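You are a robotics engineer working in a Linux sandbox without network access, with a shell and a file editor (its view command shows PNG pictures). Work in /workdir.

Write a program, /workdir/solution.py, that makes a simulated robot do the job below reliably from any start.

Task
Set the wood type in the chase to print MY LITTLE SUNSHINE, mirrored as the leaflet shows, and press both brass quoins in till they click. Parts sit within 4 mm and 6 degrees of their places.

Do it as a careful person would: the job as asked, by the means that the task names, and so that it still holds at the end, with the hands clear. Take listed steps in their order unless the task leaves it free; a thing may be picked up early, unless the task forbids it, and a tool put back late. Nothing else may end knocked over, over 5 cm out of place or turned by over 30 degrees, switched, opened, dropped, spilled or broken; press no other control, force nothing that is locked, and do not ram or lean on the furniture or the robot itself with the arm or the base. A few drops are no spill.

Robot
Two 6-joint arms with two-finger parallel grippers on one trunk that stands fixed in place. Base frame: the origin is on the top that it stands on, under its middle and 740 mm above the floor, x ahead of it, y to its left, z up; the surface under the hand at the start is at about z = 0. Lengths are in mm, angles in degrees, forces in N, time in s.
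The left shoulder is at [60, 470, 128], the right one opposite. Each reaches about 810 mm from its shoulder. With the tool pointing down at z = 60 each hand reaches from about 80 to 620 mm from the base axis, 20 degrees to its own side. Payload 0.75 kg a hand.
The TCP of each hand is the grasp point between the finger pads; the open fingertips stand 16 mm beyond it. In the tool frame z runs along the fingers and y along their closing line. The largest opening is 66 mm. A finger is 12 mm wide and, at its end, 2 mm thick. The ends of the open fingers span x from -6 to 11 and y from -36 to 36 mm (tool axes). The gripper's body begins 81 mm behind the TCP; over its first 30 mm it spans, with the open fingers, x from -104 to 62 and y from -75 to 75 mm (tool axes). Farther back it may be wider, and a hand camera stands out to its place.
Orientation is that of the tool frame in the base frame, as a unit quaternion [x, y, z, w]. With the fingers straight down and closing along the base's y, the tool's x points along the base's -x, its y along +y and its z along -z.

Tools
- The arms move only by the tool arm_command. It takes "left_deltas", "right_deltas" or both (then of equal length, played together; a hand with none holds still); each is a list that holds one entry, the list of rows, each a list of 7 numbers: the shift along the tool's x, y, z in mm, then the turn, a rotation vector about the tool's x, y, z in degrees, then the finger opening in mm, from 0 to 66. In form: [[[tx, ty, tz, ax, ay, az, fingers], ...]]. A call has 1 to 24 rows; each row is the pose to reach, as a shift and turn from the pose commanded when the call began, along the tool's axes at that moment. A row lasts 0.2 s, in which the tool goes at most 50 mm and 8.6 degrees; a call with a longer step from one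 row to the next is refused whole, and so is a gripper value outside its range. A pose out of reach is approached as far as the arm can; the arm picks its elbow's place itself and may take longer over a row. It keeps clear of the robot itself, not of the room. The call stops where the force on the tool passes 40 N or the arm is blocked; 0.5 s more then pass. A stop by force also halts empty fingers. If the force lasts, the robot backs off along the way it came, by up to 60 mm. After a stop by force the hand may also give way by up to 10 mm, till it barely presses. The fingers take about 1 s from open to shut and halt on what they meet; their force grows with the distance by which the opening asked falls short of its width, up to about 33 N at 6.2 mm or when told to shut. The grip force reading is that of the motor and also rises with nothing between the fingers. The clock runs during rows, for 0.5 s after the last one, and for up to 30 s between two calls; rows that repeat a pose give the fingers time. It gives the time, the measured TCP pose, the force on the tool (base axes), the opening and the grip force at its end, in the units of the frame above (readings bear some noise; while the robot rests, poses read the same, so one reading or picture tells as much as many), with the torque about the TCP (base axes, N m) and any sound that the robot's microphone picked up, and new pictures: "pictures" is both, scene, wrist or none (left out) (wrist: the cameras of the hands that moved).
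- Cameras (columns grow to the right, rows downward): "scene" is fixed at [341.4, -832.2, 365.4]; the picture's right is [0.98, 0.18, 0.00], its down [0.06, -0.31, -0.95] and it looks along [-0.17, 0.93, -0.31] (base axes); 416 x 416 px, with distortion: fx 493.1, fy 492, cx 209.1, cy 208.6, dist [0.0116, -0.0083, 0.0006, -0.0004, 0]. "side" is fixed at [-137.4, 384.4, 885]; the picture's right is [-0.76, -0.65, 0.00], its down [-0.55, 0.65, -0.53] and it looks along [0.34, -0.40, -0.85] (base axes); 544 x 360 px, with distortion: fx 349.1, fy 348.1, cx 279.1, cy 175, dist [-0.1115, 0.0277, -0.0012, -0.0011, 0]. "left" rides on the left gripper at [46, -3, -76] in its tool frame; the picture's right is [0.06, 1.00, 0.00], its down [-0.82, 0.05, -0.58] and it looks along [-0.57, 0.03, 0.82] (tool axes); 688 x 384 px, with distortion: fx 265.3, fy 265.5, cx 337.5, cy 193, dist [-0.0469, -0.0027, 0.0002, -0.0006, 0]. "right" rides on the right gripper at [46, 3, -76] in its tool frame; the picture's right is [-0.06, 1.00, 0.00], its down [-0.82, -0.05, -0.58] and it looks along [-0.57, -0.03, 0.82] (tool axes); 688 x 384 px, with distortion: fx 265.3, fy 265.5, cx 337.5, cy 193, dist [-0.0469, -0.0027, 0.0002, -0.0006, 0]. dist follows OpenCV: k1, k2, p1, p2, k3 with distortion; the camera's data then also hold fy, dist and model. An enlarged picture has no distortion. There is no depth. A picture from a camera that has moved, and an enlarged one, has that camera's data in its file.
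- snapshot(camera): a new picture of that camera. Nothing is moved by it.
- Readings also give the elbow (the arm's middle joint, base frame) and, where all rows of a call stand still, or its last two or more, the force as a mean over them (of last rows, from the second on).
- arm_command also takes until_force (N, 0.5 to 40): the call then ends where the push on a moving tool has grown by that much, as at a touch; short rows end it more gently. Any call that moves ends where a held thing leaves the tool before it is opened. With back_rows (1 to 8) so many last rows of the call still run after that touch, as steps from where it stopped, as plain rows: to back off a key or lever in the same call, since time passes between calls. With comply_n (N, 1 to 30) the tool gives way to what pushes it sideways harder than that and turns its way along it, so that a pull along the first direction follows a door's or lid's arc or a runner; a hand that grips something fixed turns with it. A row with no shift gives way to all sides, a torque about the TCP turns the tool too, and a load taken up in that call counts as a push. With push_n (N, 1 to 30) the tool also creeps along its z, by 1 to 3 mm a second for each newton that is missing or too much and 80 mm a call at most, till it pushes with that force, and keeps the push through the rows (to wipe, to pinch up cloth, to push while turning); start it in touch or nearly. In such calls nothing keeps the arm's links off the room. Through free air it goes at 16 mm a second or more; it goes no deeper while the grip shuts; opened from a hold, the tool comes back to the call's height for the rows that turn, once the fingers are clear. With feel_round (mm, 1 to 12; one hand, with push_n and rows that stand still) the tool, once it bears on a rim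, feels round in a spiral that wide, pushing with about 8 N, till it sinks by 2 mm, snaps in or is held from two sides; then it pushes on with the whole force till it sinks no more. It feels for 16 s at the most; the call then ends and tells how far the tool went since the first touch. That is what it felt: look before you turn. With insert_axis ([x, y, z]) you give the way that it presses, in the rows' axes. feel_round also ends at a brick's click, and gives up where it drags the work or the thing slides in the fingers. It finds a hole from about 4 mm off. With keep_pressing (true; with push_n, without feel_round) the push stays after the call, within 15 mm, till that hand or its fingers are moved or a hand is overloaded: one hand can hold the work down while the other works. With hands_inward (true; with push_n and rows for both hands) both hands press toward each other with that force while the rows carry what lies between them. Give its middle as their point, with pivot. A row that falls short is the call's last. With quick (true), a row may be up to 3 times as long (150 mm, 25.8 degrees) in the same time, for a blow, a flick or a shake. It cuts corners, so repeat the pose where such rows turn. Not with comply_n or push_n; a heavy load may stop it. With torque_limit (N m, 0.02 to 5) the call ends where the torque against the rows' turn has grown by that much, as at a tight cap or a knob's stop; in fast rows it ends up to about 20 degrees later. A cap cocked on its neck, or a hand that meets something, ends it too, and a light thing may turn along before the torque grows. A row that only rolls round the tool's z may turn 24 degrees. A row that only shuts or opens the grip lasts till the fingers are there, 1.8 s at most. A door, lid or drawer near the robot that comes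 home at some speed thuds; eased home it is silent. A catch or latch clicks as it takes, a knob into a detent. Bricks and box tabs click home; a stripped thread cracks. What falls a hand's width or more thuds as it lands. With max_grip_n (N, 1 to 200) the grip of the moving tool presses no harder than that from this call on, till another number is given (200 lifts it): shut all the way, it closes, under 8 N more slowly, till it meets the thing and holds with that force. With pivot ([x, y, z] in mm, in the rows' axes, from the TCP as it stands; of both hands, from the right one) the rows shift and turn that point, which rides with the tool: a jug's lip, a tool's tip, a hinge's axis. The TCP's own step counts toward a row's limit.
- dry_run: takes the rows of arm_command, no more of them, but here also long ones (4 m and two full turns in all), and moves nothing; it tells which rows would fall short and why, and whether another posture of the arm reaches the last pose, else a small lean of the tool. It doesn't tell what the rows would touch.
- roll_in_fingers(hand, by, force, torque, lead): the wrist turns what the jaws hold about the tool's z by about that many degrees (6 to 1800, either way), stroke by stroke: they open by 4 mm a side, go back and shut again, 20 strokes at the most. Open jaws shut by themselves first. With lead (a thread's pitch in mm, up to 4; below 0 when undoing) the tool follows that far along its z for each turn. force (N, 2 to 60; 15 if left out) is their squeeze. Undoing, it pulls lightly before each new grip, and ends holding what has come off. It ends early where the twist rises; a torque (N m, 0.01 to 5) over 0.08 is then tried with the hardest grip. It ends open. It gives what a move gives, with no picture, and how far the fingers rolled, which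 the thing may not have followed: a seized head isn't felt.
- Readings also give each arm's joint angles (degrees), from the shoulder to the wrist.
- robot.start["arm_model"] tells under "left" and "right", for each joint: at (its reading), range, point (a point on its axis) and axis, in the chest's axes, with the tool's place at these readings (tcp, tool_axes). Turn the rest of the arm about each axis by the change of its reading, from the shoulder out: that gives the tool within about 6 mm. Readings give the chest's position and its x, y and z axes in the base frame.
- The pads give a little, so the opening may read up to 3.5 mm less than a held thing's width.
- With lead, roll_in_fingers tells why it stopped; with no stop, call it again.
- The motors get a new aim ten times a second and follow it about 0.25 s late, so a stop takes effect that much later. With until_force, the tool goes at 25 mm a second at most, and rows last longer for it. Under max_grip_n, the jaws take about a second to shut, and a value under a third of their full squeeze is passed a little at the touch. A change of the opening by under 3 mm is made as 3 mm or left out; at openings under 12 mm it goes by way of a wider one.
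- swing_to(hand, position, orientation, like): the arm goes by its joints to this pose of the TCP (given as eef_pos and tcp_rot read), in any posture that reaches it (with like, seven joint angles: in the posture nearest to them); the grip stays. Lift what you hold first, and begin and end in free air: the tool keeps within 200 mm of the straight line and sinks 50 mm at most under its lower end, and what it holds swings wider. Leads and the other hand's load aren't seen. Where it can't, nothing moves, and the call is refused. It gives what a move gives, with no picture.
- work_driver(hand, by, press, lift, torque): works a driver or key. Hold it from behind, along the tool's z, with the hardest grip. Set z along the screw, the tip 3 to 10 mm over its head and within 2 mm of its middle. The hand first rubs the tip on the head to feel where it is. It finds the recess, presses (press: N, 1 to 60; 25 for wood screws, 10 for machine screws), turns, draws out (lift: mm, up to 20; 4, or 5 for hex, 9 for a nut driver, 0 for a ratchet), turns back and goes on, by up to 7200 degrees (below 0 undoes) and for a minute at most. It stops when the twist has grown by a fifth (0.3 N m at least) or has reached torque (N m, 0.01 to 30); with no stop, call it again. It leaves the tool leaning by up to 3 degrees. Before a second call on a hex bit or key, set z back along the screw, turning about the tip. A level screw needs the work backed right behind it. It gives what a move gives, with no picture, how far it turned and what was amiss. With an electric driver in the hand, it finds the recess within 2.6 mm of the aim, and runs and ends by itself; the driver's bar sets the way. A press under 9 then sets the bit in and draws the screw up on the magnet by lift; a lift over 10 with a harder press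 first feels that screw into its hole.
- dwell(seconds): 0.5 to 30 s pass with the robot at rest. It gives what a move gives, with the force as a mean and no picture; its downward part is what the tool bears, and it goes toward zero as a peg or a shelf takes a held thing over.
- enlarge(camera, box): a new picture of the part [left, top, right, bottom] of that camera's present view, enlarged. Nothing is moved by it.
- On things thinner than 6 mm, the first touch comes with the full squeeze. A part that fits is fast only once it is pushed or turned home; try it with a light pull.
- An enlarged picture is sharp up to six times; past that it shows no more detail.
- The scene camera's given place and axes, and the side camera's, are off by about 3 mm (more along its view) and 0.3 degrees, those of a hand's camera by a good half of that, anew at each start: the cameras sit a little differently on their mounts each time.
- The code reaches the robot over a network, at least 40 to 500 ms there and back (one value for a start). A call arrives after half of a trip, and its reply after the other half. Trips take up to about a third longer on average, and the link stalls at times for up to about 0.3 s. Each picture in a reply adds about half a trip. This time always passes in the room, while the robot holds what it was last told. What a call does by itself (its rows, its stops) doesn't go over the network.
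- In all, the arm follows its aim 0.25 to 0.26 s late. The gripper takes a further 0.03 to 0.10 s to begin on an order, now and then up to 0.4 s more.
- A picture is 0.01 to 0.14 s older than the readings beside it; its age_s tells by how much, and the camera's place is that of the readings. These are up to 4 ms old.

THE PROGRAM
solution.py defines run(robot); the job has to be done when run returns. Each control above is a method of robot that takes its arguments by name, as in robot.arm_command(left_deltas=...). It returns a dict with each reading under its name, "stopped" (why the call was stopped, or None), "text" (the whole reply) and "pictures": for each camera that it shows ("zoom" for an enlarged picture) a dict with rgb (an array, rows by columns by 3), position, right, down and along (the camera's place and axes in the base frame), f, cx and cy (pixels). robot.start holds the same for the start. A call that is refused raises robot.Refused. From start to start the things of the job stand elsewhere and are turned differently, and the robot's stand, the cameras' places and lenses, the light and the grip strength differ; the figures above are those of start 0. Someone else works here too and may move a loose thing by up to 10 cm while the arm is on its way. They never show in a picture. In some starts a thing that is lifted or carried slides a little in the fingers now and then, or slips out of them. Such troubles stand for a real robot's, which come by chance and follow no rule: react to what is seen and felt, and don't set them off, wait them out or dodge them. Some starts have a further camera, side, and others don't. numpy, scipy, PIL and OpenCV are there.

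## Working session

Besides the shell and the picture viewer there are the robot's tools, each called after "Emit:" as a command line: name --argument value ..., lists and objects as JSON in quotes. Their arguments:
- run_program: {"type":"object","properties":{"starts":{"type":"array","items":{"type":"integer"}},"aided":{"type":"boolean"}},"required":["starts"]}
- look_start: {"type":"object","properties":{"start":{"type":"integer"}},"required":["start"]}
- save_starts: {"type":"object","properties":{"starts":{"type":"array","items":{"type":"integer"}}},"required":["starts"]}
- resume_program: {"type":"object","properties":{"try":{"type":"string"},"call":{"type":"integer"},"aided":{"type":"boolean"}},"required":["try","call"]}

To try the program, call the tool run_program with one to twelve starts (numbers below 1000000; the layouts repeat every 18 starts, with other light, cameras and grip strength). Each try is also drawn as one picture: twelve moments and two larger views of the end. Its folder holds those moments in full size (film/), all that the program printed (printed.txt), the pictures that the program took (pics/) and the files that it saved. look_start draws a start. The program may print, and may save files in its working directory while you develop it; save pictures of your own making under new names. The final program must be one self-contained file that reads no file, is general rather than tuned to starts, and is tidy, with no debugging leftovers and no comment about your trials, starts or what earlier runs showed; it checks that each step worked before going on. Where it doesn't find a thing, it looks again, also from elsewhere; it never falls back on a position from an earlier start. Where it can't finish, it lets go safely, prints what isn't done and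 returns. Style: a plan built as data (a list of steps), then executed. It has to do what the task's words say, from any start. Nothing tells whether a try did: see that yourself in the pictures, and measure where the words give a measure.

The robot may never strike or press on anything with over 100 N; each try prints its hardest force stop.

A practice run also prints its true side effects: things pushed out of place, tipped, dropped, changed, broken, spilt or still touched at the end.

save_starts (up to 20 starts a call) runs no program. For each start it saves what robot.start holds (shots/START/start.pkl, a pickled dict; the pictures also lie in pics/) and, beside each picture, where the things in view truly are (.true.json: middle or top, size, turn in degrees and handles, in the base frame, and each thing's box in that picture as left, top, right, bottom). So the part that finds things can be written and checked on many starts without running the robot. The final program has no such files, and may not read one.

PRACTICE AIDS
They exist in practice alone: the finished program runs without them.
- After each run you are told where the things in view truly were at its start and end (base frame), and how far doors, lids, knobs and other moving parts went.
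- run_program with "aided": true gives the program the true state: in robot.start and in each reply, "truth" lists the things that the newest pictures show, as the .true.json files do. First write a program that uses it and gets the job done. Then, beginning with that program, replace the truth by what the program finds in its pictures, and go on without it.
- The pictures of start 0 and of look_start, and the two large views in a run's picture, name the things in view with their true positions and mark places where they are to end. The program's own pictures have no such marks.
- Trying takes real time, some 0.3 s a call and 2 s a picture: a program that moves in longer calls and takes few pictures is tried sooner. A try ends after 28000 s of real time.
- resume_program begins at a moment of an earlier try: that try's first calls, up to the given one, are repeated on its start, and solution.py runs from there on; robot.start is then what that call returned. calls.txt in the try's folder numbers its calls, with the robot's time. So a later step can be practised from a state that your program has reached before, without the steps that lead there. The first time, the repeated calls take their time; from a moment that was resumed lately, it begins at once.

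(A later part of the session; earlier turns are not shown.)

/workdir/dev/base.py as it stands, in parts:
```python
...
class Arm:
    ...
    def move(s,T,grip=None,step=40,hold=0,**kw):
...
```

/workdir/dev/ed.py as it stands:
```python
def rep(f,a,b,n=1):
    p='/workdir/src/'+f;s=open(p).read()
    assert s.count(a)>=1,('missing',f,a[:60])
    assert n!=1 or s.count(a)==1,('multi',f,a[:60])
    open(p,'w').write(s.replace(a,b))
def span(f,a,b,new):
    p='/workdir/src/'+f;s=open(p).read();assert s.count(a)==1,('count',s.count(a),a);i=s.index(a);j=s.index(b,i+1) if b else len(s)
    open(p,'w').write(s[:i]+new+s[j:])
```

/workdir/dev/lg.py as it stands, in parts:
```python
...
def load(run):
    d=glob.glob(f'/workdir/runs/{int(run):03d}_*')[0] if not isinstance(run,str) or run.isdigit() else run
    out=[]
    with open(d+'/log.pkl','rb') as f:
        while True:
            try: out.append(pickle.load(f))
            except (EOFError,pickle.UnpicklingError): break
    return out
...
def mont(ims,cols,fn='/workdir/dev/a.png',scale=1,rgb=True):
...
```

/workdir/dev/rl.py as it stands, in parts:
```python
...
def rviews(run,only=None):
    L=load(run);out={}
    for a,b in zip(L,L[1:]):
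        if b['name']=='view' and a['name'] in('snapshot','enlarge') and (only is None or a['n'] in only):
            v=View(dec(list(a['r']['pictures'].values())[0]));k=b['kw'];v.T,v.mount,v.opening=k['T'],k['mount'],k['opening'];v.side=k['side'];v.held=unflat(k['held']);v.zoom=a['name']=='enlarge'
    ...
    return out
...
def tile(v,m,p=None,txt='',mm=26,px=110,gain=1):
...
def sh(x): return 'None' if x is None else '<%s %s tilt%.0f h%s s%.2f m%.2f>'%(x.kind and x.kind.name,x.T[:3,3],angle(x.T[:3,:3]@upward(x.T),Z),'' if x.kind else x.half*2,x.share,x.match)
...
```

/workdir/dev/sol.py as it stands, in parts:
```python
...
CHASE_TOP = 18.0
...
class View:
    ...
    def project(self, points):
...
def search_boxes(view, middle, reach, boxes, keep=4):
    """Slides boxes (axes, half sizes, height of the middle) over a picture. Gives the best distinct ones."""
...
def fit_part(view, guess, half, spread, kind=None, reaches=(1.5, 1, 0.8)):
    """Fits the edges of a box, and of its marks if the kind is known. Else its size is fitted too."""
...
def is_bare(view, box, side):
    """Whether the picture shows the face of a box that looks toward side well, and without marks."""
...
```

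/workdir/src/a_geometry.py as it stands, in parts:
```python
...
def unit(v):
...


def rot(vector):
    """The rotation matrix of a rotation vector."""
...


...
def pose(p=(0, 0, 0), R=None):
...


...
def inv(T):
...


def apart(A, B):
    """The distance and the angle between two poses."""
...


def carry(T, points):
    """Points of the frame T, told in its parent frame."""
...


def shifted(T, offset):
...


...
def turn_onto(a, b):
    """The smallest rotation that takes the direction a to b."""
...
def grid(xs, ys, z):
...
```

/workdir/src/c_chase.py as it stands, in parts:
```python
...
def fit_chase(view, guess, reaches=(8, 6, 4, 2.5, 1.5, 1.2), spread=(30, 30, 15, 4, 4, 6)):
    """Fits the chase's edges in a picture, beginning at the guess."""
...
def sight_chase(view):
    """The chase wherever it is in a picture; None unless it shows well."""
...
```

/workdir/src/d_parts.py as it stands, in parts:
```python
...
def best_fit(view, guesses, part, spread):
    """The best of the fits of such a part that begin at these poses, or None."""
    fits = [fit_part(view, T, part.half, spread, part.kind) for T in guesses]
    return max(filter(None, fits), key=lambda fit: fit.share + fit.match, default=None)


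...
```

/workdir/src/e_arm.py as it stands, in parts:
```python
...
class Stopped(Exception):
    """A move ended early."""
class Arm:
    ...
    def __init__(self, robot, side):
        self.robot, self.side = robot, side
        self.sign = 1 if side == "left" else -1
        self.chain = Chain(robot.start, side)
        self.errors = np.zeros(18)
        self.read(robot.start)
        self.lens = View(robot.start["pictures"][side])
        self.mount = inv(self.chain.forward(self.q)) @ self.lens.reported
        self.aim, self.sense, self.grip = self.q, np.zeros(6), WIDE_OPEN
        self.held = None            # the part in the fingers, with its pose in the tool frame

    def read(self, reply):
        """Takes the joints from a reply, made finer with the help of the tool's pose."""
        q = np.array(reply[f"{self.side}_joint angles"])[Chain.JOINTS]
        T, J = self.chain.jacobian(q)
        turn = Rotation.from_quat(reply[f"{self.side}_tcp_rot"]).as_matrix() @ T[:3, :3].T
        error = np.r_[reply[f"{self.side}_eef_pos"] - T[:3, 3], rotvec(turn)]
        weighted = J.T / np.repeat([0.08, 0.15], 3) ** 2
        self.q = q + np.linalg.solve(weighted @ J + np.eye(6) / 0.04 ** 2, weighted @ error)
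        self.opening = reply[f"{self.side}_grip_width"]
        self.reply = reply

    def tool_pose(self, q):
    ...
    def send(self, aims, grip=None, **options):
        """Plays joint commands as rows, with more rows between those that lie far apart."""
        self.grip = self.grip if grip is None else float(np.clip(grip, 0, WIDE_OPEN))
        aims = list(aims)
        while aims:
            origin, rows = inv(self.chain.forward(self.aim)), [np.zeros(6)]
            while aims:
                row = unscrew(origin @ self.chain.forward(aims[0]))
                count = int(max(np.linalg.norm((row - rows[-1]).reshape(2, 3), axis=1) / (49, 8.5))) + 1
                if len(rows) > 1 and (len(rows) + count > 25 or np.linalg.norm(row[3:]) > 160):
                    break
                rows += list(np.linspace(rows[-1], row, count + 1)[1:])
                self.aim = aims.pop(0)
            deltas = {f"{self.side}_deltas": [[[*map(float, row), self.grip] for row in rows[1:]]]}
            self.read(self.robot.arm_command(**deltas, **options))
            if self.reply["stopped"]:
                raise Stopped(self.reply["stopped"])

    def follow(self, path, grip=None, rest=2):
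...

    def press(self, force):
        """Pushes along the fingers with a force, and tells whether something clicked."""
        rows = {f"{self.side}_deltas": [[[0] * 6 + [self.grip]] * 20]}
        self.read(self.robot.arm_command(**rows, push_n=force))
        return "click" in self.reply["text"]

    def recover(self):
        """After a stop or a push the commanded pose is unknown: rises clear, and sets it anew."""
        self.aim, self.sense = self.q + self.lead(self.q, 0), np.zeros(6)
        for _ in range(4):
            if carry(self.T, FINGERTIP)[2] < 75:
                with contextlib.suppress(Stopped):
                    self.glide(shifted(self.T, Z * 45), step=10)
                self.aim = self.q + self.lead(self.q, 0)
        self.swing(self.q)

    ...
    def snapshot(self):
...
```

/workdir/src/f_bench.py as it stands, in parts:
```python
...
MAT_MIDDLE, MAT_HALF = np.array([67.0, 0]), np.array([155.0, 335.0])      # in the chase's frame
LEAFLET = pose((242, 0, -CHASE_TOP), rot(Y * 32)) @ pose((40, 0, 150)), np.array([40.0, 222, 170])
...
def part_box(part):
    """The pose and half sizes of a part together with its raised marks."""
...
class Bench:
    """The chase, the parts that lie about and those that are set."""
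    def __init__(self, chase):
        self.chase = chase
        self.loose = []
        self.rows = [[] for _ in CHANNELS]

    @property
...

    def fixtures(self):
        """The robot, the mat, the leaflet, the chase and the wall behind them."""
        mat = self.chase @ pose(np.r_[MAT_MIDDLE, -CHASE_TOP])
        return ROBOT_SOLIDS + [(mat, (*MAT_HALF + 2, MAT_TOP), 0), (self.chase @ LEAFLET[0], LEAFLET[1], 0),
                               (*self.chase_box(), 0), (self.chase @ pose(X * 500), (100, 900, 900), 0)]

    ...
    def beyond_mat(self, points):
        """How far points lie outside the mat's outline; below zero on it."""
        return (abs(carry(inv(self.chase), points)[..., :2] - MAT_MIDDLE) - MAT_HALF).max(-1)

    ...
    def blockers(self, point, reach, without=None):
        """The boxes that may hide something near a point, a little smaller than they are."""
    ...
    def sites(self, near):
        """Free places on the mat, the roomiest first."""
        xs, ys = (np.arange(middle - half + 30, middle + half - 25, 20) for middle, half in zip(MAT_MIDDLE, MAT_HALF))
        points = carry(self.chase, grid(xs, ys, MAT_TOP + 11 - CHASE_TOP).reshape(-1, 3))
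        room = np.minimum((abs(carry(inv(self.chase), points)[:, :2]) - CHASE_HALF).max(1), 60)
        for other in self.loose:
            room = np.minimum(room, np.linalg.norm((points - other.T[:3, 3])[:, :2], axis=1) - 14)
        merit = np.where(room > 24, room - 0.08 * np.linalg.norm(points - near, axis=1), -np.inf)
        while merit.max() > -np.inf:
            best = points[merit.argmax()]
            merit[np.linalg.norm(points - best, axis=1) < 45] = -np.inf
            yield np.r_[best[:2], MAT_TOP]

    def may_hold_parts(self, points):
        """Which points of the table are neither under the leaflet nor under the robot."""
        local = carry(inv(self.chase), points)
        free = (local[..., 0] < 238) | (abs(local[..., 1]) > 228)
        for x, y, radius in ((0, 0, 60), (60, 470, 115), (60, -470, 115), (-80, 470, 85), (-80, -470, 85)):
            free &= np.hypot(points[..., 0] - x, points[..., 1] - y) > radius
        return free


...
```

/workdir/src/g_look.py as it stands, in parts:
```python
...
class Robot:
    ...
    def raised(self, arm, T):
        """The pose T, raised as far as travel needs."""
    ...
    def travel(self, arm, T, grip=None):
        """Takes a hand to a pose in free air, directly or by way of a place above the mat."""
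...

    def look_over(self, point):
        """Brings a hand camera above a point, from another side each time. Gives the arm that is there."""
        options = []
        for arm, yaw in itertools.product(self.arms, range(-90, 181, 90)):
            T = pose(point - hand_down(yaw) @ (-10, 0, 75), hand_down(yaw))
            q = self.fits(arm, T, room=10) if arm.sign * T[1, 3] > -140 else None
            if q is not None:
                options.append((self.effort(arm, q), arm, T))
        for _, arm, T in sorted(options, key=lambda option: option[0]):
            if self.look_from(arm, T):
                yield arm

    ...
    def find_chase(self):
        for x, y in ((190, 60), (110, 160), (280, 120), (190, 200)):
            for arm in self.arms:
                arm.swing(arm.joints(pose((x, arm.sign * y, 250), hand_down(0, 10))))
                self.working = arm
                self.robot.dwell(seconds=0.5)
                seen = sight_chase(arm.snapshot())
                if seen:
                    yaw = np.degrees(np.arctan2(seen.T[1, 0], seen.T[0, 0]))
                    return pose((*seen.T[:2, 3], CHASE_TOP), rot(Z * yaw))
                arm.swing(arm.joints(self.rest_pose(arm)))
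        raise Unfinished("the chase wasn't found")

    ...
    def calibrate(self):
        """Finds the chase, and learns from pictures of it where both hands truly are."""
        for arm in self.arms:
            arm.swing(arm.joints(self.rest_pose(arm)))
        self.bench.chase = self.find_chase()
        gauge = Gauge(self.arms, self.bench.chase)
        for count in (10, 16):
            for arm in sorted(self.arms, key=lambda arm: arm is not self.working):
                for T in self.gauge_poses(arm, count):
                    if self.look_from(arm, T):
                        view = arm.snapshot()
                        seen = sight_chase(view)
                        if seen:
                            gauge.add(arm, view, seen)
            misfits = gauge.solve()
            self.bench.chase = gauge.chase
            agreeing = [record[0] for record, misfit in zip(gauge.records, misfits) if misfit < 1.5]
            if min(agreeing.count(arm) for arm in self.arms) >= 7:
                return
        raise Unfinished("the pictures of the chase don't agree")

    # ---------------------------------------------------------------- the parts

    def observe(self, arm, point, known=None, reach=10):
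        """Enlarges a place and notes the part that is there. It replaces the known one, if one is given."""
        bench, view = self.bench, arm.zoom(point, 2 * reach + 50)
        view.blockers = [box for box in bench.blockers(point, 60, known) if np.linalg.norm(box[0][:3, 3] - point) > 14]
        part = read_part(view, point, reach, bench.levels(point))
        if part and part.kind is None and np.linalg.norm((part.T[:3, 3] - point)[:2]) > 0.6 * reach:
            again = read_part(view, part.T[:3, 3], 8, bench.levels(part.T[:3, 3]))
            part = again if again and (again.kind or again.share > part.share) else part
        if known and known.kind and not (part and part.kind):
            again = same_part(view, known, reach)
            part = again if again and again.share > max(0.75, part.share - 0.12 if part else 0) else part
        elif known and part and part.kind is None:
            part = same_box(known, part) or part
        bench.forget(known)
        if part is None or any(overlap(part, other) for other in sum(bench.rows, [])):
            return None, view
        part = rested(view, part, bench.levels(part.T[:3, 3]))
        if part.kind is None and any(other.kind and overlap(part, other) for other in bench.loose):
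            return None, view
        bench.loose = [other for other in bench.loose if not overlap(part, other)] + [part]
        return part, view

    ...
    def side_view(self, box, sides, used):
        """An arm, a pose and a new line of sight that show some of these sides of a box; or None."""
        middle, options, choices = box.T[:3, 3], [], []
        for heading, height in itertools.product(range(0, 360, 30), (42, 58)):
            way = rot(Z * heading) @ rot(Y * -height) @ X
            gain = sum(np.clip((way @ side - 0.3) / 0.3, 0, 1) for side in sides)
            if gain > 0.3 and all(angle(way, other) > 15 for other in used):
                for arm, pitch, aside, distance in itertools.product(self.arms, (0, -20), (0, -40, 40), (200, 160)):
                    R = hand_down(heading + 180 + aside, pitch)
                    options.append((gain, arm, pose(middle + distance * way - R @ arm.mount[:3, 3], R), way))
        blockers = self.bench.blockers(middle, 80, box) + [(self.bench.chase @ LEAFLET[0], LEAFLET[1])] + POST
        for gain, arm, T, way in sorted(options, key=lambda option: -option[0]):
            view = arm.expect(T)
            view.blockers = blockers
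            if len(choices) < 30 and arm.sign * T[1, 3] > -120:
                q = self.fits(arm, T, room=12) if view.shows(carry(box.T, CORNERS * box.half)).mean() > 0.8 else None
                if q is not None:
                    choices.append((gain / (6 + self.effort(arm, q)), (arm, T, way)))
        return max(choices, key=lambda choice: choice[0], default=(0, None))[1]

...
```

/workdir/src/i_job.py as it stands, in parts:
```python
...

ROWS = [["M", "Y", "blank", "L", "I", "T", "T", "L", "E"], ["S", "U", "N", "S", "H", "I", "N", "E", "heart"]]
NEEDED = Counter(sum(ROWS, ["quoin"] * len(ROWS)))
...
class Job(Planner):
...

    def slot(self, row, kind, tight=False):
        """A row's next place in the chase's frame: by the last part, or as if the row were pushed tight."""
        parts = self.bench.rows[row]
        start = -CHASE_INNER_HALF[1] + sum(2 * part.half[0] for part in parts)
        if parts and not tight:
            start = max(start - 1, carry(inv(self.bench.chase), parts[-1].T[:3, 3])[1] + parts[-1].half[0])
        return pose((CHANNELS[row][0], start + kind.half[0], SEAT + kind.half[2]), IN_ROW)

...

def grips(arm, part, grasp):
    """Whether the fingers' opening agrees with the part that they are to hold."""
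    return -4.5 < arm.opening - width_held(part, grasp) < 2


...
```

View /workdir/runs/014_start21/film.png

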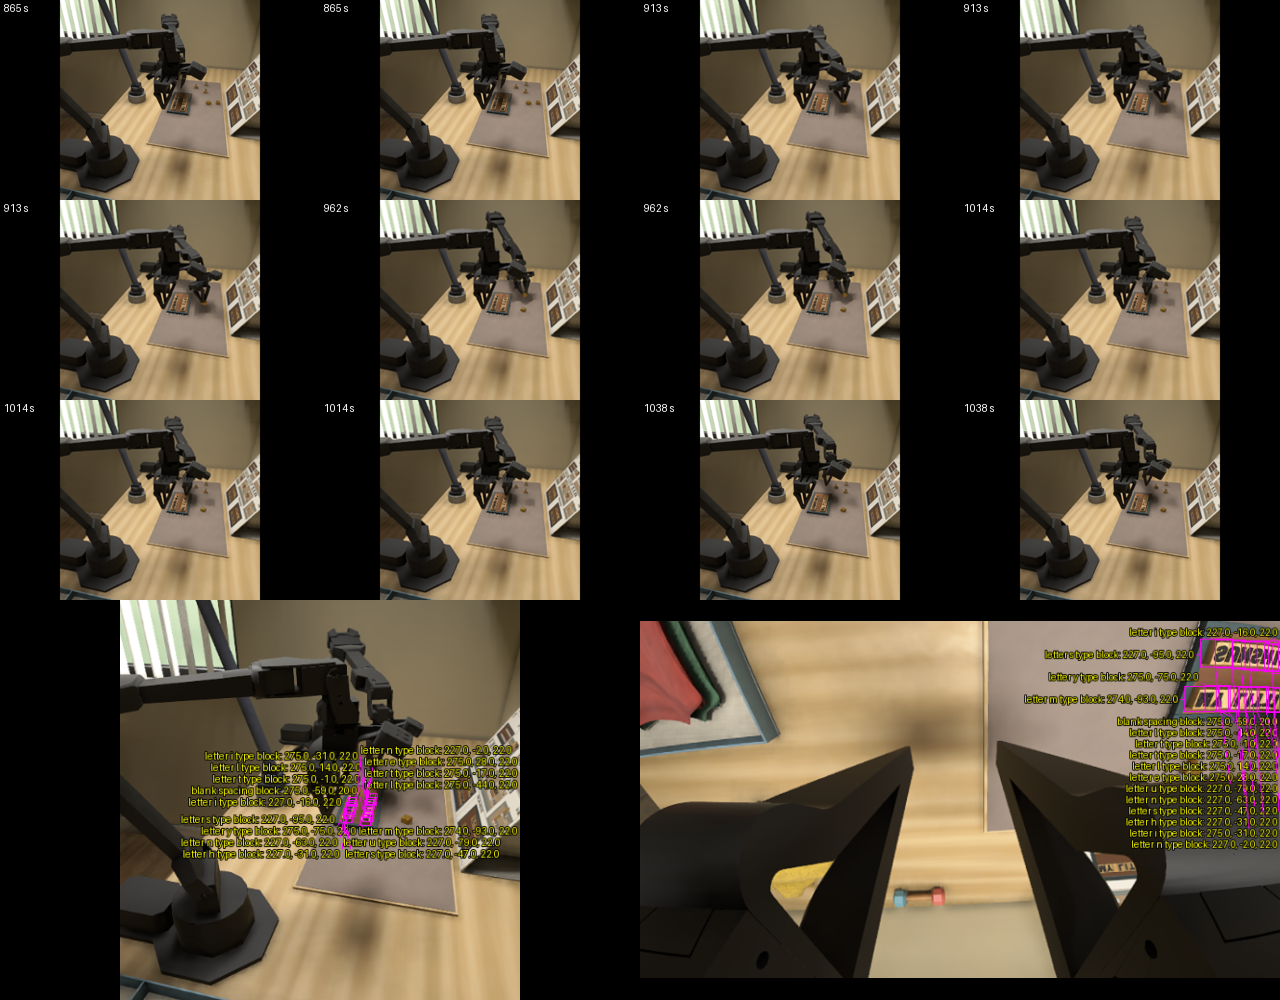

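```bash
cd /workdir/dev; python - <<'E'
from lg import *
for r in (12,13,14):
    for e in load(r):
        t=e['r'].get('text','')
        if 'heard' in t: print(r,e['n'],e['name'],t[t.index('heard'):],[ (k,e['r'][k]) for k in e['r'] if not k.startswith(('left','right','text','pic','chest'))])
E
cat ../src/c_chase.py; grep -v -e settle -e glide ../runs/014_start21/trace.txt | cut -c1-220 | head -32
```

```text
14 630 arm_command heard: snap [('stopped', None), ('t', 1019.8), ('heard', 'snap')]


# ======================================================================================
# The chase: finding it in a picture, and using it as the gauge for both arms
# ======================================================================================

Sighting = namedtuple("Sighting", "T information share count")


def chase_outline(eye, fine):
    """Points on the chase's edges, with tangents, outward directions and the change of tone there."""
    rows = []

    def add(axis, at, low, high, outward, redder, wall=0.0, z=0.0):
        facing = (eye[axis] - at) * outward
        tone = (0, redder, 0)
        if wall and facing > 0:
            if not fine:
                z -= wall
            elif facing / eye[2] * wall < 1:
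                return
            else:
                tone = (-0.4, 0, 0)
        for t in np.arange(low + 2, high - 1.9, 3):
            point = (at, t, z) if axis == 0 else (t, at, z)
            rows.append((point, (Y, X)[axis], (X, Y)[axis] * outward, tone))

    (wide, long), (inner_wide, inner_long) = CHASE_HALF, CHASE_INNER_HALF
    for s, (middle, end) in zip((1, -1), CHANNELS):
        add(0, s * wide, -long, long, s, 1, FRAME_HEIGHT, FRAME_LIP)
        add(1, s * long, -wide, wide, s, 1, FRAME_HEIGHT, FRAME_LIP)
        add(0, s * inner_wide, -inner_long, inner_long, s, -1)
        add(0, middle - CHANNEL_HALF, -inner_long, end, 1, -1, CHANNEL_DEPTH)
        add(0, middle + CHANNEL_HALF, -inner_long, end, -1, -1, CHANNEL_DEPTH)
        add(1, end, middle - CHANNEL_HALF, middle + CHANNEL_HALF, -1, -1, CHANNEL_DEPTH)
        add(1, -inner_long, s * 40 - 4, s * 40 + 4, 1, 1)
    add(1, inner_long, -inner_wide, inner_wide, 1, -1)
    add(1, -inner_long, -12, 12, 1, 1)
    return [np.array(column, float) for column in zip(*rows)]


def spot_chase(view):
    """Roughly where the blue-green frame with its brown furniture lies in a picture."""
    xs, ys = np.arange(40, 480, 2.0), np.arange(-300, 300, 2.0)
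    points = grid(xs, ys, CHASE_TOP)
    seen = view.shows(points)
    if seen.sum() < 500:
        return None
    red = sample(view.tones, view.project(points))[..., 1]
    red = (np.clip(red - np.median(red[seen]), -0.3, 0.3) * seen).astype(np.float32)
    patch = grid(np.arange(-110, 111, 2), np.arange(-140, 141, 2), 0)
    best, T = -np.inf, None
    for yaw in range(-30, 31, 2):
        x, y, _ = np.moveaxis(patch @ rot(Z * yaw), -1, 0)
        model = np.zeros(x.shape, np.float32)
        model[(abs(x) < CHASE_HALF[0]) & (abs(y) < CHASE_HALF[1])] = -1
        model[(abs(x) < CHASE_INNER_HALF[0]) & (abs(y) < CHASE_INNER_HALF[1])] = 0.7
        for middle, end in CHANNELS:
            model[(abs(x - middle) < CHANNEL_HALF) & (y > -CHASE_INNER_HALF[1]) & (y < end)] = -0.3
        match = cv2.filter2D(red, -1, model, borderType=cv2.BORDER_CONSTANT)
        if match.max() > best:
            i, j = np.unravel_index(match.argmax(), match.shape)
            best, T = match.max(), pose(points[i, j], rot(Z * yaw))
    return T


def fit_chase(view, guess, reaches=(8, 6, 4, 2.5, 1.5, 1.2), spread=(30, 30, 15, 4, 4, 6)):
    """Fits the chase's edges in a picture, beginning at the guess."""
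    x, T = np.zeros(6), guess
    for reach in reaches:
        points, tangents, outward, tone = chase_outline(carry(inv(T), view.eye), reach < 2)
        seen = view.shows(carry(T, points))
        if seen.sum() < 30:
            return None
        points, tone, R = points[seen], tone[seen], T[:3, :3]
        found, across, score = find_edges(view, carry(T, points), tangents[seen] @ R.T, outward[seen] @ R.T,
                                          reach, lambda change: (change * tone[:, None]).sum(-1))
        scale = view.scale(carry(T, points))
        weights = np.clip(score / 0.03, 0, 1) ** 2

        def misfit(x):
            return ((view.project(carry(guess @ screw(x), points)) - found) * across).sum(1)

        x, information = adjust(misfit, x, spread, weights, np.maximum(0.15 * reach * scale, 0.4))
        T = guess @ screw(x)
    good = (np.abs(misfit(x)) < np.maximum(1, 0.45 * scale)) & (weights > 0.3)
    return Sighting(T, information, good.mean(), good.sum())


def sight_chase(view):
    """The chase wherever it is in a picture; None unless it shows well."""
    guess = spot_chase(view)
    seen = guess is not None and fit_chase(view, guess)
    return seen if seen and seen.share > 0.6 and seen.count > 140 else None


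class Gauge:
    """Learns the errors of the joint readings and camera mounts from pictures of the chase."""

    # Per arm: six joint offsets, the camera's mount, the arm's foot. Then the chase: x, y, yaw.
    ARM_SPREAD = [1.5, 1, 1, 3, 2, 3] + [1.5] * 3 + [0.25] * 3 + [0.5] * 3 + [0.05] * 3
    SPREAD = np.array(ARM_SPREAD * 2 + [30, 30, 5])

    def __init__(self, arms, chase):
        self.arms, self.guess = arms, chase
        self.x = np.zeros(len(self.SPREAD))
        self.records = []

    @property
    def chase(self):
        return self._chase(self.x)

    def _chase(self, x):
        return self.guess @ pose((x[-3], x[-2], 0), rot(Z * x[-1]))

    def _errors(self, x, arm):
        return x[:-3].reshape(2, -1)[self.arms.index(arm)]

    def add(self, arm, view, sighting):
        root = np.linalg.cholesky(sighting.information / sighting.count + 1e-9 * np.eye(6)).T
        self.records.append((arm, view.joints, inv(view.T) @ sighting.T, root))

    def _misfit(self, x, record):
        arm, joints, seen, root = record
        camera = arm.camera_pose(joints, self._errors(x, arm))
        return root @ unscrew(inv(camera @ seen) @ self._chase(x))

    def solve(self):
        """Updates both arms. Gives each picture's misfit, about in pixels."""
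        for _ in range(4):
            A = np.diag(1 / self.SPREAD ** 2)
            b, sizes = A @ self.x, []
            for record in self.records:
                r, J = slope(lambda x: self._misfit(x, record), self.x)
                sizes.append(np.linalg.norm(r))
                w = 8 / (1 + (sizes[-1] / max(1.5, np.median(sizes))) ** 2)
                A, b = A + w * J.T @ J, b + w * J.T @ r
            self.x = self.x - np.linalg.solve(A, b)
        for arm in self.arms:
            arm.errors = self._errors(self.x, arm)
        return np.array([np.linalg.norm(self._misfit(self.x, record)) for record in self.records])
 532  865.3  === step 20 set the quoin of row 1 wall 0
 532  865.3  set_part 0 quoin
 532  865.3   next_move <quoin [386.4  34.5  15. ] tilt90 yaw-143 h s0.85 m0.88> T[262.5  51.7  20. ] -> <left ax[-0. -1. -0.] z[1. 0. 0.] o34 site[360.6  39.7  15. ]>  
 532  865.3   pick <quoin [386.4  34.5  15. ] tilt90 yaw-143 h s0.85 m0.88> <left ax[-0. -1. -0.] z[1. 0. 0.] o34 site[360.6  39.7  15. ]>
 534  868.8    observe left [386.4  34.5  15. ] <quoin [386.4  34.5  15. ] tilt90 yaw-143 h s0.85 m0.88> -> (<quoin [387.4  33.1  14.7] tilt90 yaw-144 h s0.89 m0.00> V)  
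 540  877.5   pick -> True  
 540  877.5   put_down <left ax[-0. -1. -0.] z[1. 0. 0.] o34 site[360.6  39.7  15. ]>
 542  879.5    measure_held left -> None <quoin [ 0.7  1.  16.6] tilt90 yaw-90 h s0.91 m0.85> rot[ 0.   0.1 -0.1] 
 550  888.8    observe left [360.6  39.7  15. ] <quoin [360.6  39.7  15. ] tilt90 yaw-150 h s0.91 m0.85> 14 -> (<None [358.4  41.5  15.8] tilt0 yaw-150 h[18.6 21.3 16.8] s0.94 m0.00> V)  
 550  888.8   next_move <quoin [439.2  49.9  14.7] tilt90 yaw97 h s0.80 m0.72> T[262.5  51.7  20. ] -> <left ax[0. 0. 1.] z[ 0.9 -0.3  0. ] o32 site[361.1 -40.3  15. ]>  cpu4.8
 550  888.8   pick <quoin [439.2  49.9  14.7] tilt90 yaw97 h s0.80 m0.72> <left ax[0. 0. 1.] z[ 0.9 -0.3  0. ] o32 site[361.1 -40.3  15. ]>
 552  896.8    observe left [439.2  49.9  14.7] <quoin [439.2  49.9  14.7] tilt90 yaw97 h s0.80 m0.72> -> (<quoin [436.8  50.3  14.8] tilt90 yaw97 h s0.97 m0.00> V)  
 561  909.2   pick -> True  
 561  909.2   put_down <left ax[0. 0. 1.] z[ 0.9 -0.3  0. ] o32 site[361.1 -40.3  15. ]>
 563  912.8    measure_held left -> None <quoin [ 3.6  0.9 19. ] tilt89 yaw0 h s0.93 m0.00> rot[ 0.8 20.   0.1] 
 572  923.2    observe left [361.1 -40.3  15. ] <quoin [361.1 -40.3  15. ] tilt90 yaw150 h s0.93 m0.00> 14 -> (<quoin [360.7 -41.4  14.8] tilt90 yaw150 h s0.97 m0.00> V)  
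 572  923.2   next_move <quoin [360.7 -41.4  14.8] tilt90 yaw150 h s0.97 m0.00> T[262.5  51.7  20. ] -> <left ax[0. 1. 0.] z[ 0.8  0.  -0.7] o34 site[361.1 -40.3  17. ]>  
 572  923.2   pick <quoin [360.7 -41.4  14.8] tilt90 yaw150 h s0.97 m0.00> <left ax[0. 1. 0.] z[ 0.8  0.  -0.7] o34 site[361.1 -40.3  17. ]>
 574  928.8    observe left [360.7 -41.4  14.8] <quoin [360.7 -41.4  14.8] tilt90 yaw150 h s0.97 m0.00> -> (<None [361.1 -43.7  13. ] tilt7 yaw150 h[20.9 22.   9.9] s0.95 m0.00> V)  
 574  928.8   pick -> False  
 574  928.8   identify <None [358.4  41.5  15.8] tilt0 yaw-150 h[18.6 21.3 16.8] s0.94 m0.00>
 576  932.1    observe left [358.4  41.5  15.8] <None [358.4  41.5  15.8] tilt0 yaw-150 h[18.6 21.3 16.8] s0.94 m0.00> -> (<None [357.8  38.5  14.9] tilt0 yaw-150 h[19.3 21.5 16.3] s0.99 m0.00> V)  
 578  937.5    observe left [357.8  38.5  14.9] <None [357.8  38.5  14.9] tilt0 yaw-150 h[19.3 21.5 16.3] s0.99 m0.00> -> (<quoin [359.   42.4  15. ] tilt90 yaw-151 h s0.85 m0.99> V)  
 578  937.5   identify -> (<quoin [359.   42.4  15. ] tilt90 yaw-151 h s0.85 m0.99> False)  
 578  937.5   identify <None [361.1 -43.7  13. ] tilt7 yaw150 h[20.9 22.   9.9] s0.95 m0.00>
 580  940.2    observe left [361.1 -43.7  13. ] <None [361.1 -43.7  13. ] tilt7 yaw150 h[20.9 22.   9.9] s0.95 m0.00> -> (<None [361.4 -39.5  14.8] tilt0 yaw149 h[19.8 21.8 16. ] s0.99 m0.00> V)  
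 582  943.1    observe left [361.4 -39.5  14.8] <None [361.4 -39.5  14.8] tilt0 yaw149 h[19.8 21.8 16. ] s0.99 m0.00> -> (<quoin [363.2 -39.9  14.8] tilt90 yaw-29 h s0.99 m0.90> V)  
 582  943.1   identify -> (<quoin [363.2 -39.9  14.8] tilt90 yaw-29 h s0.99 m0.90> False)  
 582  943.1   next_move <quoin [359.   42.4  15. ] tilt90 yaw-151 h s0.85 m0.99> T[262.5  51.7  20. ] -> <left ax[0. 1. 0.] z[ 0.8  0.  -0.6] o34 site[400.4  79.9  17. ]>  
 582  943.1   pick <quoin [359.   42.4  15. ] tilt90 yaw-151 h s0.85 m0.99> <left ax[0. 1. 0.] z[ 0.8  0.  -0.6] o34 site[400.4  79.9  17. ]>
 585  951.0    observe left [359.   42.4  15. ] <quoin [359.   42.4  15. ] tilt90 yaw-151 h s0.85 m0.99> -> (<quoin [358.7  41.1  14.4] tilt90 yaw-150 h s0.89 m0.00> V)  
 593  961.9   pick -> True  
```

```bash
cd /workdir/dev; cat > q5.py <<'E'
from rl import *
import sys
ims=[]
for run,ns in ((14,(550,574,585)),(13,(556,581))):
    V=rviews(run,ns)
    for n,v in V.items():
        b=v.bench
        known=min(b.loose,key=lambda q:np.linalg.norm(v.project(q.T[:3,3])-v.size/2))
        boxes = [(rot(Z * yaw) @ known.T[:3, :3], known.half, known.T[2, 3]) for yaw in range(-18, 19, 3)]
        for score,T,_ in search_boxes(v, known.T[:3, 3], 10, boxes, 3):
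            f=fit_part(v,T,known.half,(2,2,2,2,2,2),known.kind)
            print(n,'%.2f'%score,T[:3,3],sh(f),is_bare(v,f,f.T[:3,2]),'%.2f'%(unit(v.eye-f.T[:3,3])@f.T[:3,2]));ims.append(tile(v,known.T[:3,3],f,str(n),22,250))
mont(ims,5)
E
python q5.py
```

```text
550 0.80 [358.4  41.2  15. ] <quoin [359.   40.6  12.8] tilt1 h s0.76 m0.00> False 0.29
550 0.60 [358.4  41.2  15. ] <quoin [358.9  40.6  12.7] tilt2 h s0.73 m0.00> False 0.29
550 0.54 [358.9  41.5  15. ] <quoin [359.   40.6  12.9] tilt1 h s0.78 m0.00> False 0.29
574 0.71 [361.8 -42.5  14.8] <quoin [361.3 -43.1  12.5] tilt1 h s0.79 m0.59> False 0.36
574 0.50 [362.3 -42.7  14.8] <quoin [361.3 -43.2  12.4] tilt1 h s0.78 m0.59> False 0.36
574 0.41 [360.7 -41.4  14.8] <quoin [361.3 -43.1  12.5] tilt1 h s0.79 m0.59> False 0.36
585 0.74 [358.7  41.1  15. ] <quoin [359.   40.5  11.8] tilt1 h s0.89 m0.00> False 0.28
585 0.62 [359.1  41.3  15. ] <quoin [359.   40.5  11.8] tilt1 h s0.90 m0.00> False 0.28
585 0.47 [359.   42.4  15. ] <quoin [359.   40.5  12. ] tilt1 h s0.90 m0.00> False 0.28
556 0.75 [358.9  40.6  14.6] <quoin [358.8  40.6  12.2] tilt2 h s0.89 m0.00> False 0.27
556 0.54 [359.   41.3  14.6] <quoin [358.8  40.6  12.2] tilt2 h s0.89 m0.00> False 0.27
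556 0.48 [359.   41.3  14.6] <quoin [358.7  40.6  12.2] tilt1 h s0.90 m0.00> False 0.27
581 0.70 [362.  -39.8  14.9] <quoin [361.  -39.   10.8] tilt1 h s0.73 m0.00> False 0.32
581 0.44 [362.7 -40.   14.9] <quoin [360.9 -38.9  10.6] tilt0 h s0.73 m0.00> False 0.32
581 0.41 [362.5 -40.7  14.9] <quoin [361.2 -39.2  11.5] tilt1 h s0.75 m0.00> False 0.34
```

View /workdir/dev/a.png

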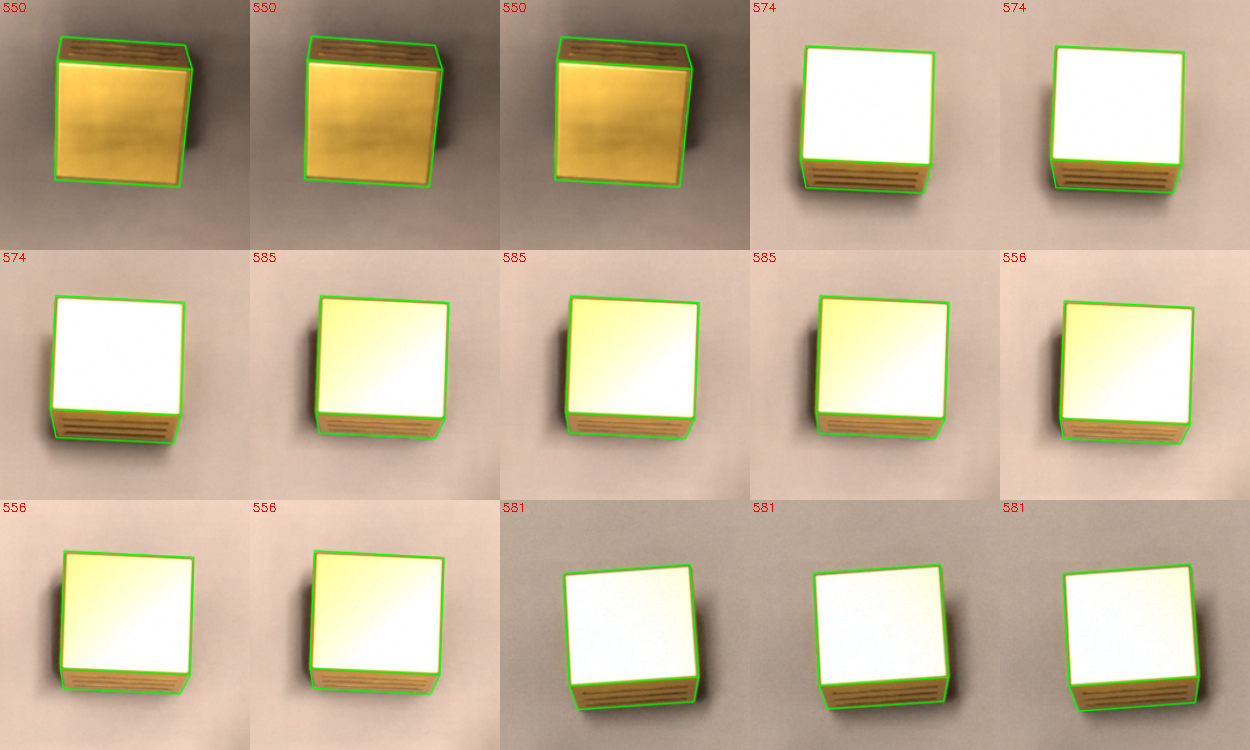

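```bash
cd /workdir/dev; cat > e1.py <<'E'
from ed import *
rep('g_look.py','again.share > max(0.75, part.share - 0.12 if part else 0)','again.share > max(0.66, part.share - 0.25 if part else 0)')
rep('d_parts.py','key=lambda fit: fit.share + fit.match, default=None)','key=lambda fit: fit.share + 2 * fit.match, default=None)')
# sounds
rep('e_arm.py','''        self.errors = np.zeros(18)
''','''        self.errors, self.clicks = np.zeros(18), 0
''')
rep('e_arm.py','''        self.reply = reply
''','''        self.clicks += any(sound in (reply.get("heard") or "") for sound in ("click", "snap"))
''')
rep('e_arm.py','''            self.read(self.robot.arm_command(**deltas, **options))
            if self.reply["stopped"]:
                raise Stopped(self.reply["stopped"])
''','''            reply = self.robot.arm_command(**deltas, **options)
            self.read(reply)
            if reply["stopped"]:
                raise Stopped(reply["stopped"])
''')
span('e_arm.py','    def press(','    def recover','''    def press(self, force):
        """Pushes along the fingers with a force, and tells whether something clicked."""
        before, rows = self.clicks, {f"{self.side}_deltas": [[[0] * 6 + [self.grip]] * 16]}
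        self.read(self.robot.arm_command(**rows, push_n=force))
        return self.clicks > before

''')
# the bench keeps the mat where it is when the chase slides
rep('f_bench.py','''        self.chase = chase
        self.loose = []
''','''        self.chase = chase
        self.home = chase           # where the chase was first found, which also places the mat and the leaflet
        self.loose = []
''')
rep('f_bench.py','''    def fixtures(self):''','''    def move_chase(self, chase):
        """Notes that the chase, with all that is set in it, has got to another pose."""
        self.rows = [[part._replace(T=chase @ inv(self.chase) @ part.T) for part in row] for row in self.rows]
        self.chase = chase

    def fixtures(self):''')
rep('f_bench.py','mat = self.chase @ pose(np.r_','mat = self.home @ pose(np.r_')
rep('f_bench.py','(self.chase @ LEAFLET[0], LEAFLET[1], 0)','(self.home @ LEAFLET[0], LEAFLET[1], 0)')
rep('f_bench.py','(self.chase @ pose(X * 500)','(self.home @ pose(X * 500)')
rep('f_bench.py','carry(inv(self.chase), points)[..., :2] - MAT_MIDDLE','carry(inv(self.home), points)[..., :2] - MAT_MIDDLE')
rep('f_bench.py','points = carry(self.chase, grid(xs','points = carry(self.home, grid(xs')
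rep('f_bench.py','local = carry(inv(self.chase), points)','local = carry(inv(self.home), points)')
rep('g_look.py','(self.bench.chase @ LEAFLET[0], LEAFLET[1])','(self.bench.home @ LEAFLET[0], LEAFLET[1])')
rep('g_look.py','self.bench.chase = self.find_chase()','self.bench = Bench(self.find_chase())')
rep('g_look.py','self.bench.chase = gauge.chase','self.bench = Bench(gauge.chase)')
rep('g_look.py','''                    yaw = np.degrees(np.arctan2(seen.T[1, 0], seen.T[0, 0]))
                    return pose((*seen.T[:2, 3], CHASE_TOP), rot(Z * yaw))
''','''                    return on_table(seen.T)
''')
rep('c_chase.py','''class Gauge:''','''def on_table(chase):
    """A pose of the chase, made level and put at its proper height."""
    return pose((*chase[:2, 3], CHASE_TOP), turn_onto(chase[:3, 2], Z) @ chase[:3, :3])


class Gauge:''')
rep('g_look.py','''    def look_over(self, point):''','''    def look_over(self, point, height=75):''')
rep('g_look.py','(-10, 0, 75)','(-10, 0, height)')
rep('g_look.py','''    # ---------------------------------------------------------------- the parts
''','''    def follow_chase(self):
        """Looks whether the chase has been moved."""
        for arm in self.look_over(self.bench.chase[:3, 3], 150):
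            view = arm.snapshot()
            view.blockers = self.bench.blockers(self.bench.chase[:3, 3], 200)
            seen = fit_chase(view, self.bench.chase)
            seen = seen if seen and seen.share > 0.6 and seen.count > 100 else sight_chase(arm.snapshot())
            if seen:
                if (apart(self.bench.chase, on_table(seen.T)) > (2, 1)).any():
                    self.bench.move_chase(on_table(seen.T))
                return

    # ---------------------------------------------------------------- the parts
''')
span('i_job.py','ROWS = [','SPARES','''ROWS = [["M", "Y", "blank", "L", "I", "T", "T", "L", "E", "quoin"],
        ["S", "U", "N", "S", "H", "I", "N", "E", "heart", "quoin"]]
NEEDED = Counter(sum(ROWS, []))
''')
span('i_job.py','    def slot(','def grips(','''    def next_slot(self, row):
        """A row's next place in the chase's frame, beside the last part as that really stands."""
        parts = self.bench.rows[row]
        slot = tight_slot(row, len(parts))
        if not parts:
            return slot
        play = (inv(self.bench.chase) @ parts[-1].T - tight_slot(row, len(parts) - 1))[1, 3]
        return shifted(slot, Y * max(play, -1))

    def see_chase(self, arm):
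        """The chase's pose as this hand sees it from where it is; None if it doesn't show there."""
        view, chase = arm.snapshot(), self.bench.chase
        view.blockers = self.bench.blockers(chase[:3, 3], 200)
        view.blockers.append(part_box(arm.held._replace(T=view.tool @ arm.held.T)))
        seen = fit_chase(view, chase, (3, 2.1, 1.5, 1.2), (2, 0.05, 0.5, 0.1, 0.2, 0.5))
        return seen.T if seen and seen.share > 0.5 and seen.count > 60 else None

    def insert(self, move, row):
        """Sets the held part into its row. It goes in on a lean, low edge first, and is swept to that wall."""
        arm, kind, number = move.arm, move.arm.held.kind, len(self.bench.rows[row])
        slot, clicks = self.next_slot(row), arm.clicks
        foot = slot[:3, 3] - Z * kind.half[2]
        tight = tight_slot(row, number)[1, 3] - slot[1, 3]
        last = number == len(ROWS[row]) - 1
        self.travel(arm, self.raised(arm, self.bench.chase @ shifted(slot, Y * 4) @ move.grasp))
        if self.see_chase(arm) is None:
            self.follow_chase([arm])
            self.travel(arm, self.raised(arm, self.bench.chase @ shifted(slot, Y * 4) @ move.grasp))
        for side in (1, -1, 1):
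            pass

''')
E
echo skip
```

```text
skip
```

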